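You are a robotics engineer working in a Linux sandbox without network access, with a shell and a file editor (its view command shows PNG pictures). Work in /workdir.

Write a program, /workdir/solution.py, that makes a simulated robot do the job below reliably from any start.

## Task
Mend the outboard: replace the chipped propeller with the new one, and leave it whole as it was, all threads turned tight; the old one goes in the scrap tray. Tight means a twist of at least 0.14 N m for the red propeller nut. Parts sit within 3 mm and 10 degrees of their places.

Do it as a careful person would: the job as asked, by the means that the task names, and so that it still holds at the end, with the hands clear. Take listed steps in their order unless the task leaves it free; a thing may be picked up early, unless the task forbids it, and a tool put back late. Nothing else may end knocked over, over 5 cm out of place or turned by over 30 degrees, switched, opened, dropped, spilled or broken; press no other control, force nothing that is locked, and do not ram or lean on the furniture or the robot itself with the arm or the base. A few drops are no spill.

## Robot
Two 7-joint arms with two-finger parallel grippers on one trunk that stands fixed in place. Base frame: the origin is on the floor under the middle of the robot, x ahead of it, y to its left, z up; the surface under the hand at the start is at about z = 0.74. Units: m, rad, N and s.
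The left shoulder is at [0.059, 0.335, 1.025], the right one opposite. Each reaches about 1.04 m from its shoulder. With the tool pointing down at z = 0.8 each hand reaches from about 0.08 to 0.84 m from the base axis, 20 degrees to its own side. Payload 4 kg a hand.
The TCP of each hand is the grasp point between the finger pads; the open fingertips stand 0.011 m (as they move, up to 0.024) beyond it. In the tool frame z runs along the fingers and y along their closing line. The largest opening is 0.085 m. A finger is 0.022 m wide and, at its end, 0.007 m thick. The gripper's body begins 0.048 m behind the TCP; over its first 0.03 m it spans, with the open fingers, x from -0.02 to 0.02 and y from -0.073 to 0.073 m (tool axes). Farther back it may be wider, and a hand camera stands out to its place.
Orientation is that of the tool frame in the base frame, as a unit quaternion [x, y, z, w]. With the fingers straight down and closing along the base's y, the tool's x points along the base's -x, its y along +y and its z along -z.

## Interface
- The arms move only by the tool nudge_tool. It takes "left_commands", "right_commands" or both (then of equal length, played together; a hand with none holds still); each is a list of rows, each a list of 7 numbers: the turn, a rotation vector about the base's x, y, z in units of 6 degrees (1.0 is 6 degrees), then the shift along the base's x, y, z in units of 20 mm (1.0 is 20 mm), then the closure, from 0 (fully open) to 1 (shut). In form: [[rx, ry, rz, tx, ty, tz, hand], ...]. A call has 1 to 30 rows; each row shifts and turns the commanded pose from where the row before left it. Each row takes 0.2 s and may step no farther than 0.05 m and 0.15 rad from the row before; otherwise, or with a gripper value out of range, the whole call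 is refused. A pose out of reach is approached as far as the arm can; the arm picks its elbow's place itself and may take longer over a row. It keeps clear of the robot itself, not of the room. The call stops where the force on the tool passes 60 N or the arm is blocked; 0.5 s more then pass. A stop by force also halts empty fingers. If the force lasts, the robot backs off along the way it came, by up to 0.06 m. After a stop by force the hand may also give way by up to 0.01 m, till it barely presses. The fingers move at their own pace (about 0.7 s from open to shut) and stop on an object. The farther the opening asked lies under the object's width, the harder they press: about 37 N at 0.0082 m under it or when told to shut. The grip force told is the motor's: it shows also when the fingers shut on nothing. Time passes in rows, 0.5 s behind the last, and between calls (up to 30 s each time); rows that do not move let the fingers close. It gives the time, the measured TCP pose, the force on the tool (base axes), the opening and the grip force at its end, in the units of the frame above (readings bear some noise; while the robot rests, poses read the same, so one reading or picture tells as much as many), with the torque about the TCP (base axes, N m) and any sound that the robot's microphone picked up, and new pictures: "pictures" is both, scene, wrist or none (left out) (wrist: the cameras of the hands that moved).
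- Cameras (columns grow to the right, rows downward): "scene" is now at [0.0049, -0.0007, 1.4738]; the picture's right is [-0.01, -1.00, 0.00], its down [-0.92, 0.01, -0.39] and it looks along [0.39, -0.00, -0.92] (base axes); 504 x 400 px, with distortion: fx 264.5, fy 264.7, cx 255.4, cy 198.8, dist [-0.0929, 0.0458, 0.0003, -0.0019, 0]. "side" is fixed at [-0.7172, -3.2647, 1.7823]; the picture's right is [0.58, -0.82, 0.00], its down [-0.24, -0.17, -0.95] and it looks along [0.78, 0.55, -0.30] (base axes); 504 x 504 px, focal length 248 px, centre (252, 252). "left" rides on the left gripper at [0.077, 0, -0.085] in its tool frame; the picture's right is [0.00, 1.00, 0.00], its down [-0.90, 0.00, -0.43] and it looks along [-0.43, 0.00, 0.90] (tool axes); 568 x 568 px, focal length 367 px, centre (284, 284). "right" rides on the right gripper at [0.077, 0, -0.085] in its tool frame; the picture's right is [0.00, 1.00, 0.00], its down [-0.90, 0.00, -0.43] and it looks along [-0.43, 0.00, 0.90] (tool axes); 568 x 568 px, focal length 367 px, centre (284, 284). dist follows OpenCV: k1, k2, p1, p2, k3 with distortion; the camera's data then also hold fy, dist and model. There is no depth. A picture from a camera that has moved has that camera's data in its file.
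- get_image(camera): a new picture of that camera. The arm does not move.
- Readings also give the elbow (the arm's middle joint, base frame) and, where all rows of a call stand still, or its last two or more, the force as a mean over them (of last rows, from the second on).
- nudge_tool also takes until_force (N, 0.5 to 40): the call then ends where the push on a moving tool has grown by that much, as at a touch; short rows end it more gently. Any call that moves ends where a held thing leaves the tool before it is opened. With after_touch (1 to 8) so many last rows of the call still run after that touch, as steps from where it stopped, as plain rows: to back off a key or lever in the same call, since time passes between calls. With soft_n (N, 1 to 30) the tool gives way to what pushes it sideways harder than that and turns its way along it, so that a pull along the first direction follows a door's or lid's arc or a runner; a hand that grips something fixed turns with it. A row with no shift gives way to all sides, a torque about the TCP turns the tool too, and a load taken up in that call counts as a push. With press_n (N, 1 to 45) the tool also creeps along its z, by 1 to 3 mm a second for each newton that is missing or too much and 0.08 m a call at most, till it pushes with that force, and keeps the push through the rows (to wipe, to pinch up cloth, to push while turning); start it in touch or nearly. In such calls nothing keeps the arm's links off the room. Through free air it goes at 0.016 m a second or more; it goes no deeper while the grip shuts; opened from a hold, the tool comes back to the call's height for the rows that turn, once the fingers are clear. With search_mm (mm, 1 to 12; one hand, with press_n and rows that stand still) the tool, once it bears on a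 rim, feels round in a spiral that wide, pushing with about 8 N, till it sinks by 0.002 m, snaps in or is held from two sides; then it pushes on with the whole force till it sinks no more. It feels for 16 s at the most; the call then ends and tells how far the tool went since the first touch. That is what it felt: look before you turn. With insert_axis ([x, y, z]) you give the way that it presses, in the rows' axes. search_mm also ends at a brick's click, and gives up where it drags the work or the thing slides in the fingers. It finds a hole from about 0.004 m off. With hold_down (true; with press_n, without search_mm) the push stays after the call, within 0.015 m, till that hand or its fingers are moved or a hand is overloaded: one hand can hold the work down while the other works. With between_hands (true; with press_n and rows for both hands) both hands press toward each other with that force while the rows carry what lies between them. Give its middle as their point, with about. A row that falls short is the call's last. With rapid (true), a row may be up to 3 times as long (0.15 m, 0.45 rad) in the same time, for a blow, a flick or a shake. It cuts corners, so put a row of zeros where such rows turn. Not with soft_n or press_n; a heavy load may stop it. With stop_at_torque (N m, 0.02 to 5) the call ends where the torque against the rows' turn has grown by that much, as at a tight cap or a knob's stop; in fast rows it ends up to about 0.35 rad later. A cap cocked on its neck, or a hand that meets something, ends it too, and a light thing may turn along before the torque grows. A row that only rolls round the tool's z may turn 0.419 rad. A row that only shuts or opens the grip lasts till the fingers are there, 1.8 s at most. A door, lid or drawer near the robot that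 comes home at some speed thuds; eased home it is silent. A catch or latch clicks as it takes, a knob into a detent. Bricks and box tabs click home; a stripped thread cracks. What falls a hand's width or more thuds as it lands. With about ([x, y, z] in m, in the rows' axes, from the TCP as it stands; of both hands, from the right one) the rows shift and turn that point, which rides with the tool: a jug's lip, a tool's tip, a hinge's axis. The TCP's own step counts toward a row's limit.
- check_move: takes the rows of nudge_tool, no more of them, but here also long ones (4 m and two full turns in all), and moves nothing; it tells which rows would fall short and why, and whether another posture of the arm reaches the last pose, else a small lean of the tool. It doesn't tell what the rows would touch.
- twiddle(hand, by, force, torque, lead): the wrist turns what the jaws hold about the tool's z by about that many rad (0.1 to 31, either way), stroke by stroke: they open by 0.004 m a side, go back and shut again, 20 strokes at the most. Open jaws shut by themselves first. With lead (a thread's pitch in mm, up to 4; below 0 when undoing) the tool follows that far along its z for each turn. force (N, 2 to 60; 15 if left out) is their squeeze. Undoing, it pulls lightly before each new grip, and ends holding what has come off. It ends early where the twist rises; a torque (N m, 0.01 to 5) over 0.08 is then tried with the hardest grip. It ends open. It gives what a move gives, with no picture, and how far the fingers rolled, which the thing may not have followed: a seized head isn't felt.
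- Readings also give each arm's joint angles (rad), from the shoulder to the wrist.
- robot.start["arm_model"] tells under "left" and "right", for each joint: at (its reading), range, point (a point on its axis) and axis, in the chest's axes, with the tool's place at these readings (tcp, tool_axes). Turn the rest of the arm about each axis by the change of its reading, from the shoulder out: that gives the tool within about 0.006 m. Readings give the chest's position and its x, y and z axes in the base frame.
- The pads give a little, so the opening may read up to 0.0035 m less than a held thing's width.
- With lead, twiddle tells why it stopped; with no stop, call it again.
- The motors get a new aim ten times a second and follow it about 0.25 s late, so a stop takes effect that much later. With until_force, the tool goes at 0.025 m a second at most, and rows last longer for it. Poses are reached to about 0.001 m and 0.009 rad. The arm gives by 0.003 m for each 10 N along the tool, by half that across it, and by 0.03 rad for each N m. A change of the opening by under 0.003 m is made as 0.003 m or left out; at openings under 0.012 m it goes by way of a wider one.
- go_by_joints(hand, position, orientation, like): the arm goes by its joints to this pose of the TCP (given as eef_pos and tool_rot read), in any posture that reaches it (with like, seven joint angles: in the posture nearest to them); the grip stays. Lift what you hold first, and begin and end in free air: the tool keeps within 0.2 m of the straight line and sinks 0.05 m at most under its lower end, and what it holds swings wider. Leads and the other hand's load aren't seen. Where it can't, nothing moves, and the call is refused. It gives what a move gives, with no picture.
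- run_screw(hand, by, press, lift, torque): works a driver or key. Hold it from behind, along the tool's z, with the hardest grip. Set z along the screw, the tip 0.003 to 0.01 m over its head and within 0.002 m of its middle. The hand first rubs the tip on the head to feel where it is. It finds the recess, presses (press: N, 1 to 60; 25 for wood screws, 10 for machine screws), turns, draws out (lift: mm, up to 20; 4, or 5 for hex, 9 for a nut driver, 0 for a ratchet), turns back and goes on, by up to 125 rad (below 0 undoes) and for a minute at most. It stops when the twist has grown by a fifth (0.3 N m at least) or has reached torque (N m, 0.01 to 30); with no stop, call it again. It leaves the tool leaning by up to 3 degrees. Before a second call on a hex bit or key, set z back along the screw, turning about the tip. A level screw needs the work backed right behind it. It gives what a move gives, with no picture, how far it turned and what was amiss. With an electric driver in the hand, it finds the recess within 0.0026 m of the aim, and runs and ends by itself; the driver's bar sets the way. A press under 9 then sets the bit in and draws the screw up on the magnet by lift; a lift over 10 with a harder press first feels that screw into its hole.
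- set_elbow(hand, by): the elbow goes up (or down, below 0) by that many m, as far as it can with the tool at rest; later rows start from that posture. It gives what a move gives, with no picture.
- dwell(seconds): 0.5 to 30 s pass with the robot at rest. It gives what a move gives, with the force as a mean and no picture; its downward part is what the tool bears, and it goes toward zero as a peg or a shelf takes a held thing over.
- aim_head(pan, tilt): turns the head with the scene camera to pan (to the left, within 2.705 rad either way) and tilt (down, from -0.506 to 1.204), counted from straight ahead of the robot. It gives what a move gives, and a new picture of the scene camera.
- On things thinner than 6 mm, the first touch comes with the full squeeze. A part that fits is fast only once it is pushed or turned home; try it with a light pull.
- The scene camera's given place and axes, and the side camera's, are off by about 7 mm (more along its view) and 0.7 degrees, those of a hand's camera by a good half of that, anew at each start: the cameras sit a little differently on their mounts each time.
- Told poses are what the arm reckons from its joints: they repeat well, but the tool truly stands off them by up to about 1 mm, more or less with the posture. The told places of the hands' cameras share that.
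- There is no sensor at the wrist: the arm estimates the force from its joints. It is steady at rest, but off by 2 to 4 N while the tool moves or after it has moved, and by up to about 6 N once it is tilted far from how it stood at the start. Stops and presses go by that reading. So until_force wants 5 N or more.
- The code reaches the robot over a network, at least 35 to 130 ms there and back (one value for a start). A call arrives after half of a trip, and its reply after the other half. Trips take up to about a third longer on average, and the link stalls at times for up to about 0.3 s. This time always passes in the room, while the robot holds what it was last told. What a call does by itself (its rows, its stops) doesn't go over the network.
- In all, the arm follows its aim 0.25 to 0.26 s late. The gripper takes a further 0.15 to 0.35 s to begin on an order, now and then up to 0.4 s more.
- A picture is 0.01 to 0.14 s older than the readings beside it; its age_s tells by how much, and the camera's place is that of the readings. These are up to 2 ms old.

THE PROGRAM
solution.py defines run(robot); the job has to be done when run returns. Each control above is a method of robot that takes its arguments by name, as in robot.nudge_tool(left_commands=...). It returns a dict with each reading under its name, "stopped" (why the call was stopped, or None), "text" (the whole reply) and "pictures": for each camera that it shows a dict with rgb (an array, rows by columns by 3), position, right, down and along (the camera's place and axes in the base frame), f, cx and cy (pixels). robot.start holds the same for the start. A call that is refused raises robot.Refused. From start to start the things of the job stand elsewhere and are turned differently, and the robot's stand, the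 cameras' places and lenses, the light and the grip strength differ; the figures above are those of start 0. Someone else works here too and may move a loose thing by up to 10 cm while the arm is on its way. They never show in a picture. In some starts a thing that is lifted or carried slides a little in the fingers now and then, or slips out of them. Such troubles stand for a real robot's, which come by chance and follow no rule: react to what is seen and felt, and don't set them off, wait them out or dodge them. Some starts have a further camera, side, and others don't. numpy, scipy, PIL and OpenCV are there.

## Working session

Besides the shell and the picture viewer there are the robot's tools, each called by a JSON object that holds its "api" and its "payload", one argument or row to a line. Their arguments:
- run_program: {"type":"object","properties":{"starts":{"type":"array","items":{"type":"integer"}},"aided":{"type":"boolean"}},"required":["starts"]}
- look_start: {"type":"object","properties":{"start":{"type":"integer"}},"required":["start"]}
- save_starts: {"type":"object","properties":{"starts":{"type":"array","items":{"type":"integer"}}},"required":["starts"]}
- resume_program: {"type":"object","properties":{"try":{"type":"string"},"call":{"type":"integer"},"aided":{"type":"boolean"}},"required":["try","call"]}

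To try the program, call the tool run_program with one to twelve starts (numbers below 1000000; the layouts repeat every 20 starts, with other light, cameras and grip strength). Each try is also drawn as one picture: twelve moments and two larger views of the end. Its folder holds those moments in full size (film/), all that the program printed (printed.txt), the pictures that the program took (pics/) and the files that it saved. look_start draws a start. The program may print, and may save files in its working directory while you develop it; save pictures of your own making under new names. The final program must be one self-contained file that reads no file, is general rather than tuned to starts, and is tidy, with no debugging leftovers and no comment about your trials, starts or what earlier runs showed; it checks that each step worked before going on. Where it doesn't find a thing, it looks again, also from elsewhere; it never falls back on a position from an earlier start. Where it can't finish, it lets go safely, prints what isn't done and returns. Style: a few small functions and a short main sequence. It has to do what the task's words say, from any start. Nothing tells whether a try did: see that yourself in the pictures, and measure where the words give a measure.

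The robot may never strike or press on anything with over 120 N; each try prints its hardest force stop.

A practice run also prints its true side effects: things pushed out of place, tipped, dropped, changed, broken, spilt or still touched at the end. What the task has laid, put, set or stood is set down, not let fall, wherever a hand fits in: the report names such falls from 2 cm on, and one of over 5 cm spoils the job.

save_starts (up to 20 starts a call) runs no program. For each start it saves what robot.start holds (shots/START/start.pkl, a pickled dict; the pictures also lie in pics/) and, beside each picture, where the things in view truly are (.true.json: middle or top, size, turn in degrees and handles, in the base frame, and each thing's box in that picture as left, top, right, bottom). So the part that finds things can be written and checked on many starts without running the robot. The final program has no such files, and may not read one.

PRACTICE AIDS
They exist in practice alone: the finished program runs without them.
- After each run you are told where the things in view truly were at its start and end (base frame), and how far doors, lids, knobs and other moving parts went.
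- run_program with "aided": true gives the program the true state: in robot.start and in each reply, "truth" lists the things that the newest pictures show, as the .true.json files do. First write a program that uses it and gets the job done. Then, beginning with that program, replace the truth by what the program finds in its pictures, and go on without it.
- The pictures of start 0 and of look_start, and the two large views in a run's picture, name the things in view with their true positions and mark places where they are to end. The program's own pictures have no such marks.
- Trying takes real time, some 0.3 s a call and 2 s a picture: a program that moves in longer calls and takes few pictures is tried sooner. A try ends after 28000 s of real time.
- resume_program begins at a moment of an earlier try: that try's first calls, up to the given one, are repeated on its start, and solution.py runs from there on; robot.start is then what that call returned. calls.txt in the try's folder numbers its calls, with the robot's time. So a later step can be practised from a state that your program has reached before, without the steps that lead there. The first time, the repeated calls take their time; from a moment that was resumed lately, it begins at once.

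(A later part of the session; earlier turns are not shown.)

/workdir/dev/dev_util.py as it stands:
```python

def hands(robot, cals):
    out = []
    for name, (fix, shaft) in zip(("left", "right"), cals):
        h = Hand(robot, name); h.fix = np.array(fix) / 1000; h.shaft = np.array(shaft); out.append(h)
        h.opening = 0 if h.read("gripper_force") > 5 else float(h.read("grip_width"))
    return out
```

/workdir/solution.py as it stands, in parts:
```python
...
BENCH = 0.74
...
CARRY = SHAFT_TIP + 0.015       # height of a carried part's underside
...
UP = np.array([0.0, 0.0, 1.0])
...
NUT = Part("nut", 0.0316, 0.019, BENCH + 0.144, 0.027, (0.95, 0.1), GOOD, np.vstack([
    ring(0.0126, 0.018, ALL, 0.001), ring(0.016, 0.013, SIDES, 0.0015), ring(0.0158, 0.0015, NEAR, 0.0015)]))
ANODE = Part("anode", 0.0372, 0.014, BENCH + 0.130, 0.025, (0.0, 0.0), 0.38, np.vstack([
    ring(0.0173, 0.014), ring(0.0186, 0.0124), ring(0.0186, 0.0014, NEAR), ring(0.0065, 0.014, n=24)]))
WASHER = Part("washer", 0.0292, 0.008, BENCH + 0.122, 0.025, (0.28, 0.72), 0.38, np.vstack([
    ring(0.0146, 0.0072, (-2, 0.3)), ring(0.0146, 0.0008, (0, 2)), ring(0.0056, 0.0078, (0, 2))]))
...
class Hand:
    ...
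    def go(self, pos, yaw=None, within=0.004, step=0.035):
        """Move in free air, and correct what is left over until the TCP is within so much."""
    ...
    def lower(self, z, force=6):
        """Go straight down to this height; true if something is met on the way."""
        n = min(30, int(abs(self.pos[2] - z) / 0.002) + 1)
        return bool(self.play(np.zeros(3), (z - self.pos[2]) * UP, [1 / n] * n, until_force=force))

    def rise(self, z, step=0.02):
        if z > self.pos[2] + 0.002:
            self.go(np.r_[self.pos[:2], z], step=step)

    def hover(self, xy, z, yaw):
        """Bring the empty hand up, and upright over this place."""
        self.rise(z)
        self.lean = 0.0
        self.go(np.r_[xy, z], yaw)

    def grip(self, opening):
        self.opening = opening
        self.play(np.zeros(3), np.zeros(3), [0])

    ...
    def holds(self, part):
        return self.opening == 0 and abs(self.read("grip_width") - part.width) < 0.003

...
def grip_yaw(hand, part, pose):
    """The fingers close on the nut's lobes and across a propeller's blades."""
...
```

```bash
cd /workdir/dev; cat b_move.py; cat z_log.py; cat bx.sh
```

```text
# ---------------------------------------------------------------- moving

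def upright(yaw):
    """Fingers straight down; at yaw 0 they close along y."""
    return Rot.from_euler("z", yaw) * Rot.from_quat([0, 1, 0, 0])


def wrapped(angle, period):
    return (angle + period / 2) % period - period / 2


class Hand:
    """One arm with its camera. Its wrist turns freely toward yaws of the sign of `side`."""

    def __init__(self, robot, name):
        self.robot, self.name = robot, name
        self.side = 1 if name == "left" else -1
        self.state = robot.start
        self.opening = 0.085
        self.hold = self.lean = 0.0
        self.fix = np.zeros(6)
        self.shaft = None
        self.under_cord = False

    def read(self, key):
        return np.array(self.state[f"{self.name}_{key}"])

    @property
    def pos(self):
        return self.read("eef_pos")

    @property
    def rot(self):
        return Rot.from_quat(self.read("tool_rot"))

    @property
    def yaw(self):
        x, about = self.rot.apply([-1, 0, 0]), self.side * (2.5 - self.read("joint angles")[6])
        return about + wrapped(np.arctan2(x[1], x[0]) - about, 2 * np.pi)

    def look(self):
        reply = self.robot.get_image(camera=self.name)
        self.reply = reply  #DEV
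        return corrected(reply["pictures"][self.name], self.fix)

    def play(self, turn, shift, shares, **options):
        """Turn and shift the tool, each row making its share of the way. Tells why it stopped."""
        closure = float(np.clip(1 - self.opening / 0.085, 0, 1))
        whole = np.r_[np.divide(turn, np.radians(6)), np.divide(shift, 0.02)]
        rows = [[*(share * whole).tolist(), closure] for share in shares]
        for k in range(0, len(rows), 30):
            self.state = self.robot.nudge_tool(**{f"{self.name}_commands": rows[k:k + 30]}, **options)
            if "left the tool" in (self.state["stopped"] or ""):
                raise Trouble("it has slipped from the fingers")
            if self.state["stopped"]:
                return self.state["stopped"]
        return None

    def set_elbow(self, by):
        self.state = self.robot.set_elbow(hand=self.name, by=float(by))

    def glide(self, turn, shift, step):
        elbow = self.read("elbow")[2] + 0.1 * max(turn[2], 0) + 0.6 * max(shift[2], 0)
        if self.under_cord and elbow > CORD_END - 0.1:
            self.set_elbow(CORD_END - 0.13 - elbow)
        n = int(1.3 * max(np.linalg.norm(shift) / step, np.linalg.norm(turn) / 0.14)) + 1
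        pace = np.minimum(1.0, 1.4 * np.sin(np.pi * (np.arange(n) + 0.5) / n))
        return self.play(turn, shift, [*(pace / pace.sum()), 0])

    def go(self, pos, yaw=None, within=0.004, step=0.035):
        """Move in free air, and correct what is left over until the TCP is within so much."""
        yaw = self.yaw if yaw is None else yaw
        goal = upright(yaw) * Rot.from_euler("y", self.lean)
        pieces = int(abs(yaw - self.yaw) / 0.6) + 1 if self.under_cord else 1
        for left in range(pieces, -4, -1):
            spin = (yaw - self.yaw) * UP
            turn = spin + (Rot.from_rotvec(-spin) * goal * self.rot.inv()).as_rotvec()
            stopped = self.glide(turn / max(left, 1), (pos - self.pos) / max(left, 1), step)
            miss = max(np.linalg.norm(pos - self.pos), 0.06 * (goal * self.rot.inv()).magnitude())
            if stopped or miss < within:
                break
        if miss > 0.01:
            raise Trouble(f"the {self.name} hand did not get to {np.round(pos, 3)}: {stopped}")

    def lower(self, z, force=6):
        """Go straight down to this height; true if something is met on the way."""
        n = min(30, int(abs(self.pos[2] - z) / 0.002) + 1)
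        return bool(self.play(np.zeros(3), (z - self.pos[2]) * UP, [1 / n] * n, until_force=force))

    def rise(self, z, step=0.02):
        if z > self.pos[2] + 0.002:
            self.go(np.r_[self.pos[:2], z], step=step)

    def hover(self, xy, z, yaw):
        """Bring the empty hand up, and upright over this place."""
        self.rise(z)
        self.lean = 0.0
        self.go(np.r_[xy, z], yaw)

    def grip(self, opening):
        self.opening = opening
        self.play(np.zeros(3), np.zeros(3), [0])

    def twiddle(self, by, torque):
        self.state = self.robot.twiddle(hand=self.name, by=by, force=30, lead=float(np.sign(by)) * PITCH_MM, torque=torque)
        self.opening = 0 if self.read("gripper_force") > 5 else float(self.read("grip_width"))
        return self.state["stopped"] or ""

    def holds(self, part):
        return self.opening == 0 and abs(self.read("grip_width") - part.width) < 0.003

    def rest(self):
        self.hover([0.42, self.shaft[1] + self.side * 0.35], 0.99, self.side * 0.5)


def posture(start, tcp, yaw, elbow, near):
    """The left arm's joint angles that put the upright tool and the elbow at these places."""
    model = start["arm_model"]["left"]

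    def misses(q):
        turn, shift, joints = np.eye(3), np.array(start["chest position"]), []
        for angle, at, point, axis in zip(q, model["at"], model["point"], model["axis"]):
            joints.append(turn @ point + shift)
            turn = turn @ Rot.from_rotvec((angle - at) * np.array(axis)).as_matrix()
            shift = joints[-1] - turn @ point
        axes = turn @ np.transpose(model["tool_axes"]) - upright(yaw).as_matrix()
        return np.r_[turn @ model["tcp"] + shift - tcp, 0.3 * axes.ravel(), 0.05 * (joints[3] - elbow), 0.001 * (q - near)]
    low, high = [-1.7, 0.03, -3, 0.1, -3, -2, -3], [1.7, 2.1, 3, 2.5, 3, 2, 3]
    return least_squares(misses, np.clip(near, low, high), bounds=(low, high)).x


def duck(left, cord):
    """Swing the left elbow away from the cord, stretch the arm and pass it under the cord's end."""
    start = left.robot.start
    shoulder, elbow, wrist = (np.array(start["arm_model"]["left"]["point"]) + start["chest position"])[[1, 3, 5]]
    upper, fore, hand = np.linalg.norm(elbow - shoulder), np.linalg.norm(wrist - elbow), wrist - left.pos

    def elbow_circle(wrist):
        span = np.linalg.norm(wrist - shoulder)
        along = (wrist - shoulder) / span
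        outward = np.cross(UP, along) / np.linalg.norm(along[:2])
        reach = (upper ** 2 - fore ** 2 + span ** 2) / (2 * span)
        return shoulder + reach * along, np.sqrt(upper ** 2 - reach ** 2) * np.array([np.cross(along, outward), outward])
    centre, (top, outward) = elbow_circle(wrist)
    swing = np.arctan2((elbow - centre) @ outward, (elbow - centre) @ top)
    away = 1 if cord is None else -np.sign((cord - elbow[:2]) @ outward[:2])
    stretched = [shoulder[0] + 0.61, shoulder[1] - 0.08, CORD_END - 0.04]
    keys = [[*wrist, swing], [*wrist[:2], min(wrist[2], CORD_END - 0.05), 0.7 * away],
            [*stretched, 0.9 * away], [*stretched, 1.1], [0.45, 0.36, CORD_END - 0.11, 1.2]]
    vias = np.concatenate([np.linspace(a, b, n + 1)[1:] for a, b, n in zip(keys, keys[1:], (4, 2, 2, 1))])
    for k, (*wrist, swing) in enumerate(vias):
        centre, axes = elbow_circle(np.array(wrist))
        tcp, yaw = wrist - hand, min(0.3 * (k + 1), 0.9)
        q = posture(start, tcp, yaw, centre + [np.cos(swing), np.sin(swing)] @ axes, left.read("joint angles"))
        left.state = left.robot.go_by_joints(hand="left", position=tcp.tolist(),
                                             orientation=upright(yaw).as_quat().tolist(), like=q.tolist())
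        print('   want', q.round(2), 'got', left.read('joint angles'), left.read('elbow'))  #DEV
        if left.state["stopped"]:
            raise Trouble(f"the left arm did not get past the cord: {left.state['stopped']}")
    left.under_cord = True


import sys as _sys, json as _json
class _Log:
    def __init__(s, robot):
        s._r = robot; s.start = robot.start; s.Refused = robot.Refused; s.n = 0
    def __getattr__(s, name):
        f = getattr(s._r, name)
        def call(**kw):
            r = f(**kw); s.n += 1
            h = kw.get('hand') or kw.get('camera') or ('left' if 'left_commands' in kw else 'right')
            if h == 'scene' or name == 'aim_head': print(f'#{s.n}', name, kw); return r
            o = {k: v for k, v in kw.items() if k not in ('left_commands', 'right_commands', 'hand', 'like', 'position', 'orientation', 'camera')}
            if name == 'get_image':
                T = [(t['name'].split()[-2][:4] + t['name'].split()[-1][:3], t['centre'], t['yaw'], t['tilt']) for t in r.get('truth', []) if 'centre' in t and 'leaflet' not in t['name'] and any(w in t['name'] for w in ('prop', 'anode', 'washer', 'tray'))]
                print(f'#{s.n} look {h[0]}', r['pictures'][h]['position'].tolist(), 'TRUTH', _json.dumps(T))
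            else:
                e = (Rot.from_quat(r[h + '_tool_rot']) * Rot.from_quat([0, 1, 0, 0]).inv()).as_euler('ZYX', degrees=True).round(1)
                x = [l for l in r['text'].split('\n') if ':' not in l[:34] and 'joints allow' not in l or l.startswith(('sound', 'heard', 'hardest', 'fingers', 'strokes', 'search'))]
                print(f'#{s.n} t{r["clock"]:.0f}', name[:7], h[0], o or '', r[h + '_eef_pos'], e, 'F', r[h + '_wrist_force'], 'w', r[h + '_grip_width'], r[h + '_gripper_force'], 'E', r[h + '_elbow'][2], ('STOP ' + r['stopped'][:110]) if r['stopped'] else '', [l[:150] for l in x if l != r['stopped']] or '')
            return r
        return call
_run = run
def run(robot):
    out = _sys.stdout
    np.set_printoptions(suppress=True, linewidth=200)
    with open('log.txt', 'w') as f:
        _sys.stdout = f
        try:
            _run(_Log(robot))
        except Exception:
            import traceback; traceback.print_exc(file=f)
        finally:
            _sys.stdout = out
    L = open('log.txt').read().split('\n')
    print('\n'.join(l[:160] for l in L if l and (l[0] not in '# ' or l.startswith('  File')))[-700:])
#!/bin/bash
# bx.sh experiment.py [run] : experiment with the calibration of that run
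cd /workdir/dev
(cat a_see.py b_move.py c_job.py dev_util.py
[ -n "$2" ] && python3 -c "
from data import fixes
F,S=fixes('$2'); print('CALS =',[((F[h]*1000).round(1).tolist(),S[h].tolist()) for h in ('left','right')])"
cat $1 z_log.py) > ../solution.py
```

```bash
cd /workdir/dev; cat c_job.py
```

```text
# ---------------------------------------------------------------- looking

def note(hand, what, part, pic, pose, score):  #DEV
    T = [t for t in hand.reply.get('truth', []) if 'centre' in t and t['name'].endswith(part.name)]  #DEV
    up = Rot.from_euler("ZYX", pose[3:]).apply(UP)  #DEV
    err = T and (((pose[:3] + up * part.height / 2 - T[0]['centre']) * 1000).round(1).tolist(), 'yaw', T[0]['yaw'], 'tilt', T[0]['tilt'])  #DEV
    print('  ', what, part.name, round(score, 2), 'tcp', (hand.rot.inv().apply(pose[:3] - hand.pos) * 1000).round(1), 'z', round(pose[2], 4), 'yaw', np.degrees(pose[3]).round(), 'tilt', np.degrees(np.hypot(*pose[4:])).round(1), 'tint', tint(pic, part.rims, pose).round(2), 'err', err)  #DEV


def sight_shaft(hand, guess):
    """Look at the nut from several sides, which tells the camera's error and where the shaft is."""
    sightings = []
    for back, z, turn in ((0.03, 0.98, 0), (0.03, 0.98, 1), (0, 0.92, 1), (0, 0.92, 0.5), (0, 0.92, 0)):
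        hand.go(np.array([guess[0] - back, guess[1], z]), hand.side * turn * QUARTER)
        pic = hand.look()
        pose, score = search(pic, NUT.rims, np.r_[guess, NUT.seat, 0, 0, 0], (0.02, 0.02, 0.02, 0))
        note(hand, 'sight', NUT, pic, pose, score)  #DEV
        if score > GOOD:
            sightings.append((pic, pose[:3] + NUT.height / 2 * UP))
    if len(sightings) < 4:
        raise Trouble(f"the {hand.name} camera does not show the nut on the shaft")
    hand.fix, hand.shaft, _ = calibrate(sightings, NUT.seat + NUT.height / 2, 0.003, 0.01)


def sighted(hand, part, near, reach, lean=0.0, snap=0.0045, what='look'):
    """The part's pose in a new picture, or None. It gets the expected height if it is that near to it."""
    pic = hand.look()
    pose, score = search(pic, part.rims, near, reach, lean=lean)
    note(hand, what, part, pic, pose, score)  #DEV
    if score < part.good or np.linalg.norm(tint(pic, part.rims, pose) - part.tint) > 0.25:
        return None
    if abs(pose[2] - near[2]) < snap:
        ray = pose[:3] + part.height / 2 * UP - pic["position"]
        pose[:3] = *(pose[:2] + ray[:2] * (near[2] - pose[2]) / ray[2]), near[2]
    return pose


def on_shaft(hand, part):
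    """The part's pose if it is on the shaft."""
    for yaw in (0, hand.side * 0.8):
        hand.hover(hand.shaft, 0.94, yaw)
        pose = sighted(hand, part, np.r_[hand.shaft, part.seat, 0, 0, 0], (0, 0, SHAFT_TIP - part.seat + 0.002, 0), what='shaft')
        if pose is not None:
            return pose
    return None


def locate(hand, part, near):
    """Look for the part on the shaft if it was last near it, then on the bench from one place after another."""
    pose = on_shaft(hand, part) if np.linalg.norm(near - hand.shaft) < 0.04 else None
    places = [hand.shaft + [x, hand.side * y] for x in (-0.12, 0.05) for y in (-0.1, 0.05, 0.2, 0.35)]
    for x, y in sorted([near, *places], key=lambda place: np.linalg.norm(place - near)):
        if pose is None:
            hand.hover([min(x, hand.shaft[0] + 0.05), y], 0.95, 0)
            pose = sighted(hand, part, np.array([x, y, BENCH, 0, 0, 0]), (0.14, 0.14, 0, 0), what='bench')
    if pose is None:
        raise Trouble("it is nowhere to be seen")
    return pose


def in_hand(hand, part):
    """The pose of the part between the fingers."""
    expected = np.r_[hand.pos - hand.hold * UP, hand.yaw, 0, 0]
    pose = sighted(hand, part, expected, (0.008, 0.008, 0.006, 0), lean=0.05, snap=0, what='held')
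    if pose is None:
        raise Trouble("it does not show between the fingers")
    hand.hold = hand.pos[2] - pose[2]
    return pose


def find_tray(robot, head, near):
    for pan, tilt in ((-0.4, 1.0), (0.0, 1.0), (-0.7, 0.8)):
        pic = corrected(robot.aim_head(pan=pan, tilt=tilt)["pictures"]["scene"], head)
        pose, score = search(pic, TRAY, np.r_[near, BENCH, QUARTER, 0, 0], (0.15, 0.15, 0, 0.6), step=0.005)
        print('   tray', round(score, 2), pose.round(3))  #DEV
        if score > 0.36:
            return pose
    raise Trouble("the scrap tray is nowhere to be seen")


# ---------------------------------------------------------------- handling

def grip_yaw(hand, part, pose):
    """The fingers close on the nut's lobes and across a propeller's blades."""
    if part is NUT:
        return wrapped(pose[3], np.pi / 3)
    if part is OLD or part is NEW:
        return wrapped(pose[3] - hand.side * 1.2, np.pi) + hand.side * 1.2
    return 0.0


def grasp(hand, part, pose):
    """Come down on the part, look once more and grip it."""
    hand.opening = part.width + 0.018
    yaw = grip_yaw(hand, part, pose)
    hand.go(np.r_[pose[:2], hand.pos[2]], yaw)
    hand.go(pose[:3] + (part.hold + 0.035) * UP)
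    pose = sighted(hand, part, pose, (0.008, 0.008, 0.006, 0), what='near')
    if pose is None:
        raise Trouble("it is no longer there")
    tcp = pose[:3] + part.hold * UP
    if part is OLD and pose[2] > part.seat - 0.01:
        hand.lean = LEAN
        tcp += upright(yaw).apply([-0.007, 0, 0])
        hand.go(tcp + 0.04 * UP, yaw)
        hand.set_elbow(-0.13 * (hand.read("joint angles")[2] + 1.15))
        print('   elbow', hand.read('joint angles'))  #DEV
    hand.go(tcp + 0.03 * UP, yaw, within=0.0008)
    if hand.lower(tcp[2]):
        raise Trouble("something is in the fingers' way")
    hand.grip(0)
    hand.hold = hand.pos[2] - pose[2]
    if not hand.holds(part):
        raise Trouble("it is not in the fingers")


def unscrew(hand):
    for _ in range(8):
        hand.twiddle(-25, 0.6)
        if hand.holds(NUT):
            return
    raise Trouble("it does not come off its thread")


def take(hand, part, pose):
    """Grip the part, free it and lift it to the height for carrying."""
    grasp(hand, part, pose)
    if part is NUT and pose[2] > NUT.seat - 0.01:
        unscrew(hand)
    if part is OLD: hand.play(np.zeros(3), 0.02 * UP, [0.2] * 5 + [0, 0]); print('   PULL', hand.read('wrist_force'))  #DEV
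    hand.rise(CARRY + hand.hold, step=0.01)


def carry(hand, xy, yaw):
    """Bring what the hand holds over this place, keeping in front of the leaflet."""
    if hand.pos[0] > hand.shaft[0] + 0.03:
        hand.go(np.r_[hand.shaft[0], hand.pos[1:]])
    hand.go(np.r_[xy, CARRY + hand.hold], yaw)


def set_down(hand):
    """Lower what the hand holds till it stands, and let go."""
    hand.go(np.r_[hand.pos[:2], BENCH + hand.hold + 0.045])
    hand.lower(BENCH + hand.hold - 0.012)
    hand.grip(hand.read("grip_width") + 0.02)


def stands(hand, part, z):
    """The pose of the part that was just set down at this height."""
    hand.hover(hand.pos[:2], z + 0.12, hand.yaw)
    pose = sighted(hand, part, np.r_[hand.pos[:2], z, 0, 0, 0], (0.02, 0.02, 0, 0), what='down')
    if pose is None:
        raise Trouble("it does not stand where it was set down")
    return pose


def park(hand, part, place):
    carry(hand, place, 0)
    in_hand(hand, part)  #DEV
    set_down(hand)
    stands(hand, part, BENCH)


def scrap(hand, part, head):
    tray = np.r_[hand.shaft + [0, -0.26]]
    for _ in range(2):
        tray = find_tray(hand.robot, head, tray[:2])
        carry(hand, tray[:2], tray[3] - np.pi)
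    set_down(hand)
    pose = stands(hand, part, TRAY_FLOOR)
    hand.rest()
    if np.linalg.norm(find_tray(hand.robot, head, tray[:2])[:2] - pose[:2]) > 0.03:
        raise Trouble("it is not in the tray")


def tighten(hand):
    for _ in range(8):
        tight = "torque" in hand.twiddle(25, TIGHT)
        pose = sighted(hand, NUT, np.r_[hand.shaft, NUT.seat, 0, 0, 0], (0, 0, 0.012, 0), snap=0.002, what='screw')
        if pose is None or tight:
            break
    if pose is None or not tight or pose[2] != NUT.seat:
        raise Trouble("it does not get tight on its seat")


def fit(hand, part, pin):
    """Thread the part on the shaft and bring it down to its seat."""
    carry(hand, hand.shaft, pin if part is NEW else 0)
    pose = in_hand(hand, part)
    if np.hypot(*pose[4:]) > 0.1 or hand.hold > part.hold + 0.004 or np.linalg.norm(pose[:2] - hand.pos[:2]) > (0.002 if part is NUT else 0.005):
        raise Trouble("it sits askew in the fingers")
    yaw = hand.yaw + (wrapped(pin - pose[3], np.pi) if part is NEW else 0)
    hand.go(hand.pos + np.r_[hand.shaft, SHAFT_TIP + 0.004] - pose[:3], yaw, within=0.0007)
    hand.lower(part.seat + hand.hold - 0.005, force=8)
    print('   underside', round(hand.pos[2] - hand.hold, 4))  #DEV
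    if part is NUT:
        return tighten(hand)
    if hand.pos[2] - hand.hold > SHAFT_TIP - 0.007:
        hand.play(np.zeros(3), np.zeros(3), [0] * 3, press_n=10, search_mm=5)
        print('   searched', round(hand.pos[2] - hand.hold, 4))  #DEV
    if hand.pos[2] - hand.hold > SHAFT_TIP - 0.007:
        raise Trouble("it does not go on the shaft")
    if part is NEW: hand.play(np.zeros(3), -0.03 * UP, [0.1] * 10 + [0, 0]); print('   PUSH', hand.read('wrist_force'))  #DEV
    if hand.pos[2] - hand.hold > part.seat + 0.002:
        hand.lower(part.seat + hand.hold - 0.02, force=36 if part is NEW else 12)
        print('   pushed', round(hand.pos[2] - hand.hold, 4))  #DEV
    hand.grip(part.width + 0.02)
    pose = on_shaft(hand, part)
    if pose is None or pose[2] != part.seat:
        raise Trouble("it is not on its seat")


def let_go(hand, spare):
    """Open the fingers; what they hold aloft is first set down at the spare place."""
    with suppress(Trouble):
        if hand.opening == 0 and hand.read("grip_width") > 0.005 and hand.pos[2] - hand.hold > SHAFT_TIP - 0.007:
            hand.rise(CARRY + hand.hold)
            carry(hand, spare[:2], spare[2])
            set_down(hand)
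    hand.grip(min(0.085, hand.read("grip_width") + 0.02))


def move(hand, part, near, spare, put, where):
    """Take the part and put it in its place; if that goes amiss, look for it and begin again."""
    for _ in range(TRIES):
        try:
            take(hand, part, locate(hand, part, near))
            return put(hand, part, where)
        except (Trouble, hand.robot.Refused) as trouble:
            print(f"The {part.name}: {trouble}.")
            let_go(hand, spare)
            near = hand.pos[:2]
            if 'nowhere' in str(trouble): break  #DEV
    raise Trouble(f"the {part.name} is not in its place")


def run(robot):
    left, right = Hand(robot, "left"), Hand(robot, "right")
    head, nut, cord = survey(robot)
    right.go(np.array([0.42, nut[1] - 0.35, 1.08]), -0.5)
    duck(left, cord)
    sight_shaft(left, nut)
    left.rest()
    sight_shaft(right, nut)
    parked = [(part, np.r_[right.shaft + [-0.125, y], 0]) for part, y in ((NUT, -0.15), (ANODE, -0.075), (WASHER, 0.0))]
    for part, place in parked:
        move(right, part, right.shaft, place, park, place[:2])
    pin = locate(right, OLD, right.shaft)[3] % np.pi
    move(right, OLD, right.shaft, np.r_[right.shaft + [0, -0.26], -QUARTER], scrap, head)
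    new = locate(left, NEW, left.shaft + [0.02, 0.24])
    move(left, NEW, new[:2], np.r_[new[:2], grip_yaw(left, NEW, new)], fit, pin)
    left.rest()
    for part, place in reversed(parked):
        move(right, part, place[:2], place, fit, pin)
    right.rest()
    print('DONE')  #DEV
```

```bash
cd /workdir; ls runs | tail -30; grep -n -i "left the tool\|slip" runs/019*/log.txt runs/020*/log.txt runs/018*/log.txt runs/017*/log.txt | cut -c1-330
```

```text
011_start6
012_start0
012_start1
012_start2
012_start3
012_start4
012_start5
013_start0
013_start3
013_start5
013_start6
014_start3
015_start0
016_start0
017_start3
018_start5
019_start0
019_start1
019_start2
019_start3
019_start4
019_start8
020_start1
020_start10
020_start11
020_start12
020_start13
020_start2
020_start7
020_start9
runs/020_start10/log.txt:111:#82 t349 nudge_t r  [0.3582, -0.1753, 0.9343] [ 0.1  0.  -0.2] F [0.6, 0.2, -0.7] w 0.0 23.8 E 1.4061 STOP stopped in row 6 (right hand): the held thing left the tool; the commanded pose is now the measured one ['heard: thud']
runs/020_start10/log.txt:112:The anode: it has slipped from the fingers.
runs/020_start11/log.txt:112:#82 t355 nudge_t r {'until_force': 6} [0.3467, -0.0295, 0.7946] [-0.5 -0.1  0.1] F [-0.5, 1.5, -1.4] w 0.0 25.2 E 1.3429 STOP stopped in row 9 (right hand): the held thing left the tool; the commanded pose is now the measured one 
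runs/020_start11/log.txt:113:The anode: it has slipped from the fingers.
runs/020_start11/log.txt:215:#164 t511 nudge_t l  [0.4133, 0.2187, 0.8494] [79.1  0.   0. ] F [-1.8, 0.2, -0.5] w 0.0403 0.0 E 1.2211 STOP stopped in row 10 (left hand): the held thing left the tool; the commanded pose is now the measured one 
runs/020_start11/log.txt:216:The new propeller: it has slipped from the fingers.
runs/020_start13/log.txt:229:#175 t535 nudge_t r  [0.2988, -0.107, 0.8146] [-0.  -0.1  0.1] F [-0.6, -1.0, -0.7] w 0.0 24.4 E 1.3651 STOP stopped in row 8 (right hand): the held thing left the tool; the commanded pose is now the measured one 
runs/020_start13/log.txt:230:The washer: it has slipped from the fingers.
```

```bash
cd /workdir; ls runs/020_start10; ls runs/020_start10/film; cat runs/020_start10/printed.txt | tail -20; grep -n "left the tool" -B14 -A12 runs/020_start10/log.txt | cut -c1-420
```

```text
calls.txt
film
film.png
log.txt
pics
printed.txt
solution.py
00_0s.png
01_5s.png
02_8s.png
03_12s.png
04_24s.png
05_43s.png
06_56s.png
07_78s.png
08_89s.png
09_242s.png
10_331s.png
11_387s.png
The anode: it has slipped from the fingers.
The anode: it is nowhere to be seen.
Traceback (most recent call last):
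  File "solution.py", line 698, in run
  File "solution.py", line 660, in run
  File "solution.py", line 647, in move
<run_path>.Trouble: the anode is not in its place
97-#70 t331 nudge_t r  [0.3484, -0.2551, 0.9404] [ 0.1 -0.1 -0.1] F [-0.4, 0.0, -1.4] w 0.0524 0.1 E 1.4171  
98-#71 t334 nudge_t r  [0.4738, -0.1052, 0.939] [ 0.1  0.  -0.1] F [-0.3, -2.0, -0.3] w 0.0524 0.1 E 1.351  
99-#72 look r [0.3974, -0.1059, 1.0243] TRUTH [["newpro", [0.562, 0.213, 0.757], 18.0, 0], ["zincano", [0.473, -0.105, 0.877], -90.0, 0], ["propnut", [0.349, -0.255, 0.749], -91.0, 0], ["chippro", [0.473, -0.105, 0.845], -90.0, 0], ["scratra", [0.473, -0.367, 0.755], -90.0, 0]]
100-   shaft anode 0.45 tcp [ 0.2 -0.1 67.3] z 0.8717 yaw 39.0 tilt 0.0 tint [-0.    0.02] err ([0.6, -0.5, 1.7], 'yaw', -90.0, 'tilt', 0)
101-#73 t335 nudge_t r  [0.4746, -0.1065, 0.9395] [ 0.1 -0.1 -0.1] F [-0.8, -0.6, 0.6] w 0.0551 0.0 E 1.3509  
102-#74 t336 nudge_t r  [0.4737, -0.1051, 0.9302] [0.1 0.5 0. ] F [-0.1, 0.1, 1.4] w 0.0551 0.0 E 1.3471  
103-#75 look r [0.3981, -0.1054, 1.0158] TRUTH [["newpro", [0.562, 0.213, 0.757], 18.0, 0], ["zincano", [0.473, -0.105, 0.877], -90.0, 0], ["propnut", [0.349, -0.255, 0.749], -91.0, 0], ["chippro", [0.473, -0.105, 0.845], -90.0, 0], ["scratra", [0.473, -0.367, 0.755], -90.0, 0]]
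104-   near anode 0.47 tcp [-0.3 -0.6 59. ] z 0.8712 yaw 14.0 tilt 0.0 tint [0.   0.03] err ([0.5, -0.7, 1.2], 'yaw', -90.0, 'tilt', 0)
105-#76 t338 nudge_t r  [0.4748, -0.1062, 0.925] [ 0.1 -0.1 -0. ] F [0.1, 0.3, 2.1] w 0.0551 0.0 E 1.346  
106-#77 t339 nudge_t r  [0.475, -0.1049, 0.9252] [ 0.1 -0.2 -0. ] F [0.5, -0.7, 0.4] w 0.0551 0.1 E 1.3459  
107-#78 t340 nudge_t r  [0.4737, -0.1059, 0.9252] [-0.3 -0.1  0. ] F [0.7, 0.1, -0.7] w 0.0551 0.0 E 1.3471  
108-#79 t344 nudge_t r {'until_force': 6} [0.4736, -0.1057, 0.8947] [-0.3 -0.1  0. ] F [0.4, 0.2, 0.4] w 0.0551 0.1 E 1.3369  
109-#80 t345 nudge_t r  [0.4736, -0.1056, 0.8947] [-0.3 -0.1 -0.1] F [0.3, 0.5, 0.8] w 0.0373 31.1 E 1.3369  
110-#81 t347 nudge_t r  [0.4736, -0.1059, 0.9334] [-0.3  0.1  0.3] F [-0.3, -0.7, -1.9] w 0.0373 30.8 E 1.35  
111:#82 t349 nudge_t r  [0.3582, -0.1753, 0.9343] [ 0.1  0.  -0.2] F [0.6, 0.2, -0.7] w 0.0 23.8 E 1.4061 STOP stopped in row 6 (right hand): the held thing left the tool; the commanded pose is now the measured one ['heard: thud']
112-The anode: it has slipped from the fingers.
113-#83 t350 nudge_t r  [0.358, -0.1755, 0.9344] [ 0.1  0.1 -0.2] F [1.1, 0.3, -0.2] w 0.02 0.0 E 1.4061  ['heard: thud, thud']
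114-#84 t351 nudge_t r  [0.3572, -0.1755, 0.9495] [ 0.1  0.1 -0.2] F [0.2, 0.0, -1.8] w 0.02 0.1 E 1.4099  
115-#85 t352 nudge_t r  [0.3586, -0.1757, 0.9499] [ 0.1 -0.5  0.3] F [-0.5, -0.8, -1.5] w 0.02 0.0 E 1.4112  
116-#86 look r [0.2817, -0.1765, 1.0341] TRUTH [["newpro", [0.562, 0.213, 0.757], 18.0, 0], ["zincano", [0.014, -0.169, 0.053], 67.0, 0], ["propnut", [0.349, -0.255, 0.749], -91.0, 0], ["chippro", [0.473, -0.105, 0.845], -90.0, 0], ["scratra", [0.473, -0.367, 0.755], -90.0, 0]]
117-   bench anode 0.34 tcp [ 12.1 -78.7 209.3] z 0.74 yaw -57.0 tilt 0.0 tint [0.78 0.2 ] err ([334.3, -84.1, 694.0], 'yaw', 67.0, 'tilt', 0)
118-#87 t355 nudge_t r  [0.3536, -0.155, 0.9496] [ 0.1  0.1 -0.2] F [-0.1, -2.6, 0.5] w 0.02 0.1 E 1.4081  
119-#88 look r [0.2775, -0.1553, 1.0348] TRUTH [["newpro", [0.562, 0.213, 0.757], 18.0, 0], ["zincano", [0.014, -0.169, 0.053], 67.0, 0], ["propnut", [0.349, -0.255, 0.749], -91.0, 0], ["chippro", [0.473, -0.105, 0.845], -90.0, 0], ["scratra", [0.473, -0.367, 0.755], -90.0, 0]]
120-   bench anode 0.35 tcp [  5.8 -96.6 210. ] z 0.74 yaw -75.0 tilt 0.0 tint [0.75 0.21] err ([333.6, -83.5, 694.0], 'yaw', 67.0, 'tilt', 0)
121-#89 t358 nudge_t r  [0.353, -0.306, 0.951] [-0.3  0.   0. ] F [-0.2, 0.5, -1.0] w 0.02 0.0 E 1.4182  
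122-#90 look r [0.277, -0.3058, 1.0359] TRUTH [["newpro", [0.562, 0.213, 0.757], 18.0, 0], ["zincano", [0.014, -0.169, 0.053], 67.0, 0], ["propnut", [0.349, -0.255, 0.749], -91.0, 0], ["chippro", [0.473, -0.105, 0.845], -90.0, 0], ["scratra", [0.473, -0.367, 0.755], -90.0, 0]]
123-   bench anode 0.32 tcp [  4.3  48.3 211. ] z 0.74 yaw -59.0 tilt 0.0 tint [0.93 0.16] err ([335.0, -88.7, 694.0], 'yaw', 67.0, 'tilt', 0)
```

```bash
cd /workdir; ls runs/020_start10/pics | head -60; cat dev/mont.py; cat dev/x1.py dev/x4.py dev/dev_util.py; cat start0/pics/000_scene.true.json 2>/dev/null | head -50
```

```text
000_left.json
000_left.png
000_right.json
000_right.png
000_scene.json
000_scene.png
000_side.json
000_side.png
001_scene.json
001_scene.png
002_scene.json
002_scene.png
003_scene.json
003_scene.png
004_scene.json
004_scene.png
005_scene.json
005_scene.png
006_scene.json
006_scene.png
007_scene.json
007_scene.png
008_scene.json
008_scene.png
025_left.json
025_left.png
031_left.json
031_left.png
034_left.json
034_left.png
037_left.json
037_left.png
041_left.json
041_left.png
046_right.json
046_right.png
049_right.json
049_right.png
051_right.json
051_right.png
054_right.json
054_right.png
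056_right.json
056_right.png
060_right.json
060_right.png
063_right.json
063_right.png
079_right.json
079_right.png
085_right.json
085_right.png
089_right.json
089_right.png
092_right.json
092_right.png
104_right.json
104_right.png
106_right.json
106_right.png
import sys
from PIL import Image, ImageDraw
# usage: mont.py out cols scale rot files...
out, cols, sc, rot = sys.argv[1], int(sys.argv[2]), float(sys.argv[3]), int(sys.argv[4])
ims = []
for f in sys.argv[5:]:
    crop = None
    if ':' in f:
        f, c = f.split(':'); crop = tuple(map(int, c.split(',')))
    im = Image.open(f).convert('RGB')
    if crop: im = im.crop(crop)
    if rot: im = im.rotate(rot)
    im = im.resize((int(im.width * sc), int(im.height * sc)), Image.LANCZOS)
    ImageDraw.Draw(im).text((3, 3), '/'.join(f.split('/')[-3::2]), fill=(255, 0, 255))
    ims.append(im)
w = max(i.width for i in ims); h = max(i.height for i in ims)
W = Image.new('RGB', (w * cols, h * ((len(ims) + cols - 1) // cols)))
for k, im in enumerate(ims): W.paste(im, ((k % cols) * w, (k // cols) * h))
W.save(out)

def run(robot):
    h = Hand(robot, "right"); h.opening = 0
    for k in range(22):
        h.play(np.zeros(3), [0, 0, 0.002 if k < 14 else 0.006], [0.5, 0.5, 0, 0])
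        print('X', h.pos, h.read('wrist_force'), h.read('wrist_torque'), h.read('joint angles'), h.state['stopped'])

def run(robot):
    h, _ = hands(robot, CALS); h.hold = 0.04
    Z = np.zeros(3)
    def st(w): print('X', w, 'underside', round(h.pos[2] - h.hold, 4), (h.pos[:2] - h.shaft).round(4), h.read('wrist_force'), h.read('wrist_torque'), h.state['stopped'])
    xy = h.pos[:2]; yaw = h.yaw
    for dx, dy in ((0.0015, 0), (0.003, 0), (0, 0.002), (0, 0.004), (-0.005, 0)):
        h.rise(0.94); h.go(np.r_[xy + [dx, dy], 0.94], yaw, within=0.0005)
        h.lower(0.91, force=8); st((dx, dy))
    h.play(Z, Z, [0] * 3, press_n=10, search_mm=6); st('search'); print(h.state['text'][-600:])
    in_hand(h, NEW)
    h.rise(0.94); h.go(np.r_[xy, 0.94], yaw + 0.2, within=0.0005)
    h.lower(0.91, force=8); st('turned')
    h.play(Z, Z, [0] * 5, press_n=30); st('press')
    h.play(Z, Z, [0] * 5, press_n=30); st('press')
    for k in range(14):
        h.play([0, 0, -0.02], Z, [1, 0], press_n=30); st(round(np.degrees(h.yaw), 1))
    in_hand(h, NEW)

def hands(robot, cals):
    out = []
    for name, (fix, shaft) in zip(("left", "right"), cals):
        h = Hand(robot, name); h.fix = np.array(fix) / 1000; h.shaft = np.array(shaft); out.append(h)
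        h.opening = 0 if h.read("gripper_force") > 5 else float(h.read("grip_width"))
    return out
```

View /workdir/runs/020_start10/film.png

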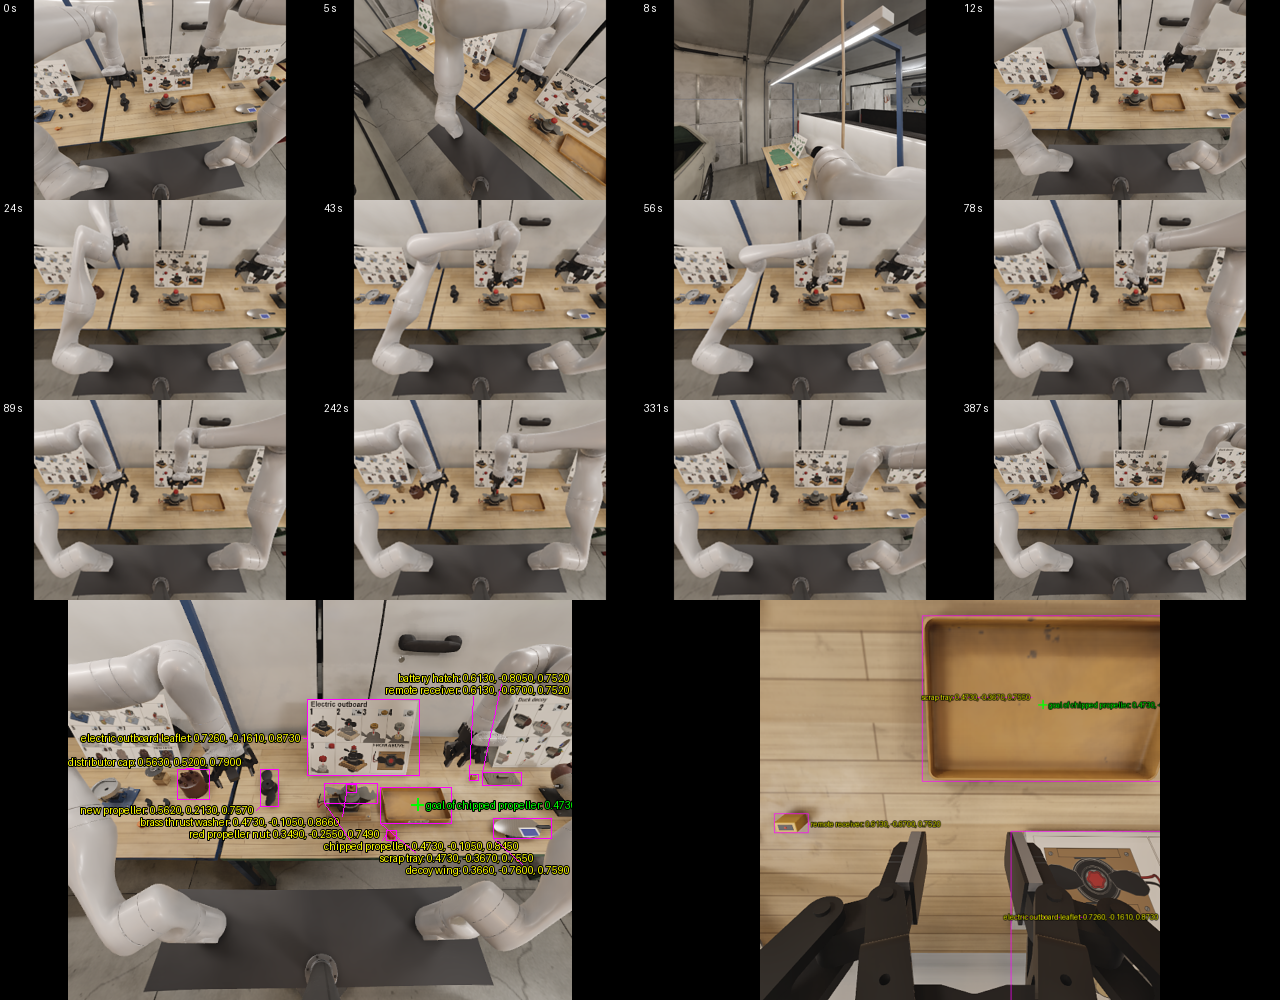

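```bash
cd /workdir; ls runs/020_start10/pics/*.png | tail -12; python3 dev/mont.py /tmp/m.png 3 0.9 0 runs/020_start10/pics/046_right.png runs/020_start10/pics/049_right.png runs/020_start10/pics/089_right.png runs/020_start10/pics/104_right.png runs/020_start10/pics/106_right.png runs/020_start10/pics/025_left.png; head -5 runs/020_start10/calls.txt; sed -n 78,86p runs/020_start10/calls.txt
```

```text
runs/020_start10/pics/085_right.png
runs/020_start10/pics/089_right.png
runs/020_start10/pics/092_right.png
runs/020_start10/pics/104_right.png
runs/020_start10/pics/106_right.png
runs/020_start10/pics/108_right.png
runs/020_start10/pics/110_right.png
runs/020_start10/pics/112_right.png
runs/020_start10/pics/115_right.png
runs/020_start10/pics/117_right.png
runs/020_start10/pics/119_right.png
runs/020_start10/pics/121_right.png
1 1.5 s aim_head
2 3.1 s aim_head
3 4.6 s aim_head
4 6.4 s aim_head
5 7.7 s aim_head
78 340.0 s nudge_tool
79 343.7 s nudge_tool
80 345.4 s nudge_tool
81 347.4 s nudge_tool
82 348.9 s nudge_tool
83 350.2 s nudge_tool
84 351.4 s nudge_tool
85 352.3 s nudge_tool
86 352.4 s get_image
```

View /tmp/m.png

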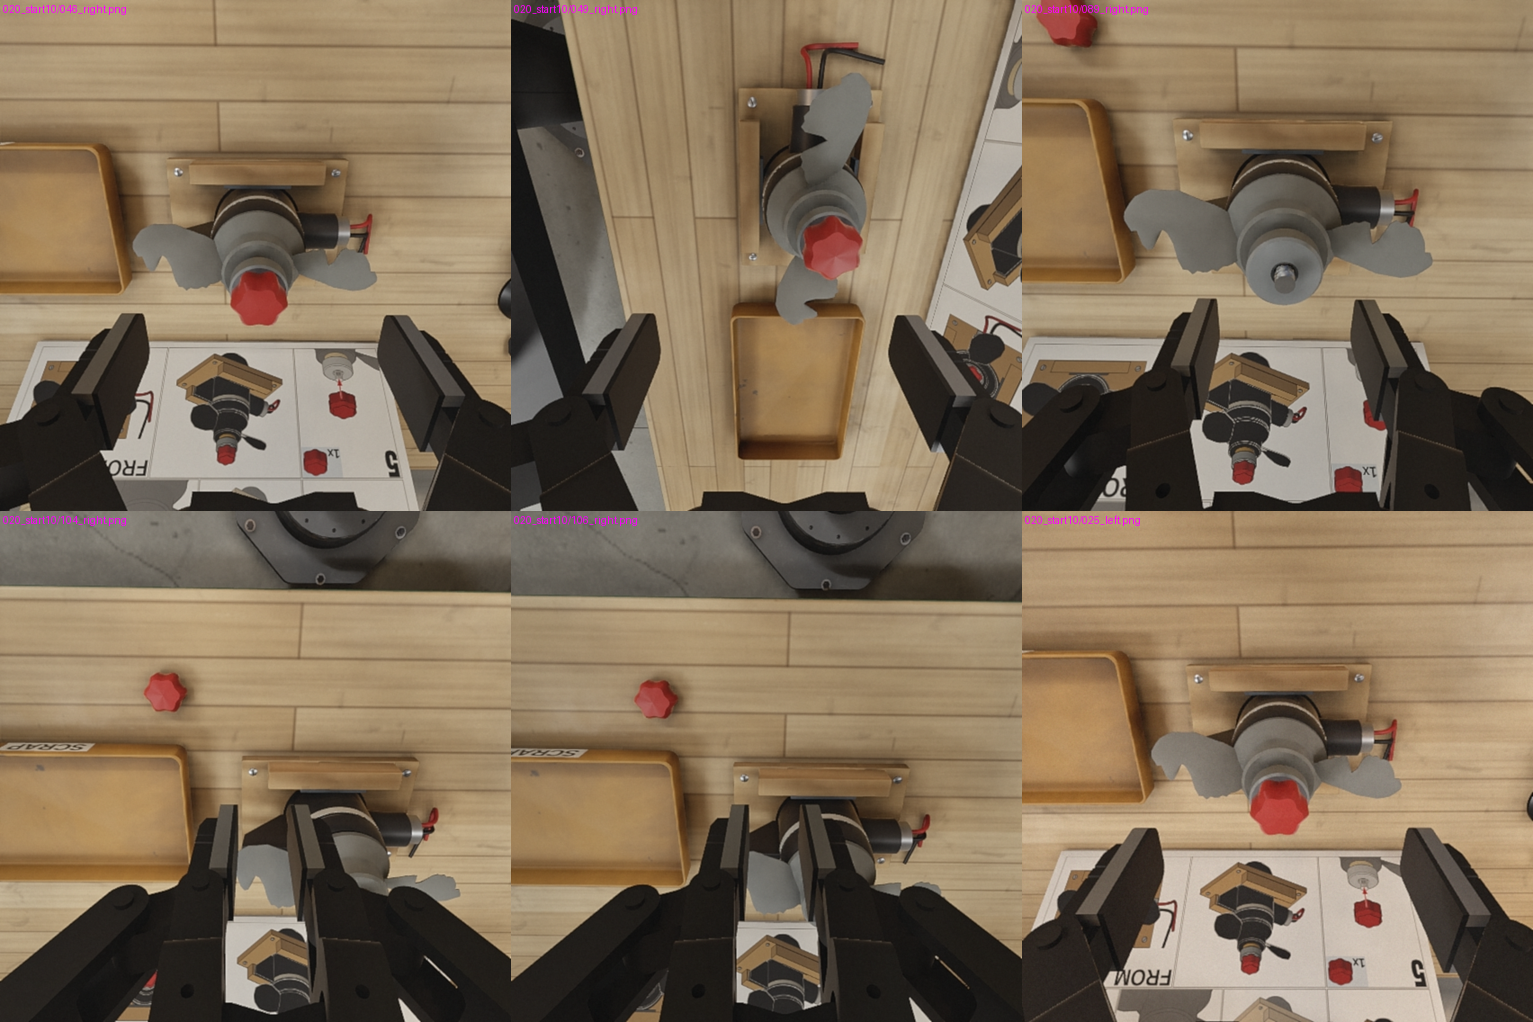

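```bash
cd /workdir/dev; cat > x5.py <<'EOF'

def run(robot):
    import os
    rng = np.random.default_rng(int.from_bytes(os.urandom(4), 'little'))
    _, h = hands(robot, CALS); h.hold = 0.025
    def truth(part):
        for pan, tilt in ((0, 1.1), (-0.5, 1.1), (0.5, 1.1)):
            r = robot.aim_head(pan=pan, tilt=tilt)
            T = [t for t in r['truth'] if t['name'].endswith(part.name) and 'centre' in t]
            if T: return T[0]
    first = True
    for part in (ANODE, WASHER, NUT):
        for k in range(5):
            try:
                if not first:
                    t = truth(part)
                    if t is None or t['centre'][2] < 0.7 or 15 < t['tilt'] < 165: break
                    pose = np.r_[t['centre'][:2], t['centre'][2] - part.height / 2, np.radians(t['yaw']), 0, 0]
                    h.opening = part.width + 0.018
                    h.hover(pose[:2], 0.95, grip_yaw(h, part, pose))
                    h.go(pose[:3] + (part.hold + 0.03) * UP)
                    if h.lower(pose[2] + part.hold): print('blocked'); break
                    h.grip(0); h.hold = part.hold
                    if not h.holds(part): print('missed'); break
                    h.rise(CARRY + h.hold)
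                first = False
                d = rng.uniform(0.0, 0.11)
                a = rng.choice([0, 0.6, 1.57])
                h.go(np.r_[h.shaft - d * np.array([np.cos(a), np.sin(a)]), CARRY + h.hold], 0)
                h.grip(0.06); h.state = robot.dwell(seconds=3)
                h.rise(1.0)
                t = truth(part)
                print('X', part.name, 'd', round(d, 3), 'a', a, '->', t and ((np.array(t['centre']) - np.r_[h.shaft, BENCH]).round(3).tolist(), t['tilt']))
            except Trouble as e:
                print('X', e)
EOF
bash bx.sh x5.py 020_start10; tail -45 ../solution.py | head -12; grep -n "def fixes" -A12 data.py
```

```text
                first = False
                d = rng.uniform(0.0, 0.11)
                a = rng.choice([0, 0.6, 1.57])
                h.go(np.r_[h.shaft - d * np.array([np.cos(a), np.sin(a)]), CARRY + h.hold], 0)
                h.grip(0.06); h.state = robot.dwell(seconds=3)
                h.rise(1.0)
                t = truth(part)
                print('X', part.name, 'd', round(d, 3), 'a', a, '->', t and ((np.array(t['centre']) - np.r_[h.shaft, BENCH]).round(3).tolist(), t['tilt']))
            except Trouble as e:
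                print('X', e)

import sys as _sys, json as _json
14:def fixes(run):
15-    run=glob.glob(f'/workdir/runs/{run}*')[0]
16-    C=[np.array(re.findall(r'\[([^\]]*)\]',l)[0].split(),float)/1000 for l in open(run+'/log.txt') if l.startswith('   cal')]
17-    S=[np.array(re.findall(r'\[([^\]]*)\]',l)[1].split(),float) for l in open(run+'/log.txt') if l.startswith('   cal')]
18-    return {'left':C[1],'right':C[2]},{'left':S[1],'right':S[2]}
19-def noted(run):
20-    """looks with the note line that follows them"""
21-    from a_see import corrected
22-    F,S=fixes(run); L={p['n']:p for p in looks(run)}
23-    lines=open(glob.glob(f'/workdir/runs/{run}*')[0]+'/log.txt').read().split('\n'); out=[]
24-    for l,m in zip(lines,lines[1:]):
25-        if ' look ' in l and m.startswith('   '):
26-            p=L[int(l.split()[0][1:])]; p=corrected(p,F[p['hand']]); p['what']=m.split()[0]; p['part']=re.match(r'\s+\S+ ([a-z ]+) ',m).group(1); p['shaft']=S[p['hand']]; p['note']=m; out.append(p)
```

{"api": "resume_program", "payload": {
  "try": "020_start10",
  "call": 81,
  "aided": true
}}

```text
start 10: the program ran to its end; ended at 453 s after 56 calls; force stops 0; side effects: propeller anode on the floor; picture: runs/021_start10/film.png
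truly, at the start (base frame, m): new propeller middle [0.562, 0.213, 0.757], turned 18.0 degrees; brass thrust washer middle [0.473, -0.105, 0.866], turned -90.0 degrees; zinc anode middle [0.473, -0.105, 0.877], turned -90.0 degrees; red propeller nut middle [0.473, -0.105, 0.893], turned -90.0 degrees; chipped propeller middle [0.473, -0.105, 0.845], turned -90.0 degrees; scrap tray top [0.473, -0.367, 0.743], turned 90.0 degrees; scrap tray middle [0.473, -0.367, 0.755], turned -90.0 degrees; electric outboard leaflet middle [0.726, -0.161, 0.873], turned -90.0 degrees
truly, at the end (base frame, m): new propeller middle [0.562, 0.213, 0.757], turned 18.0 degrees; brass thrust washer middle [0.157, 0.051, 0.05], turned -130.0 degrees; zinc anode middle [-0.411, -0.424, 0.007], turned -139.0 degrees; red propeller nut middle [0.351, -0.337, 0.749], turned -99.0 degrees; chipped propeller middle [0.473, -0.105, 0.845], turned -90.0 degrees; scrap tray top [0.473, -0.367, 0.743], turned 90.0 degrees; scrap tray middle [0.473, -0.367, 0.755], turned -90.0 degrees; distributor cap middle [0.563, 0.52, 0.79], turned -90.0 degrees; electric outboard leaflet middle [0.726, -0.161, 0.873], turned -90.0 degrees
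X anode d 0.025 a 0.6 -> ([-0.885, -0.318, -0.733], 180)
X washer d 0.095 a 0.0 -> ([-0.096, -0.005, 0.004], 0)
X washer d 0.108 a 0.0 -> ([-0.09, -0.034, 0.004], 180)
X washer d 0.087 a 0.6 -> ([-0.091, -0.046, 0.004], 0)
X washer d 0.032 a 0.6 -> ([-0.317, 0.156, -0.69], 0)
missed
```

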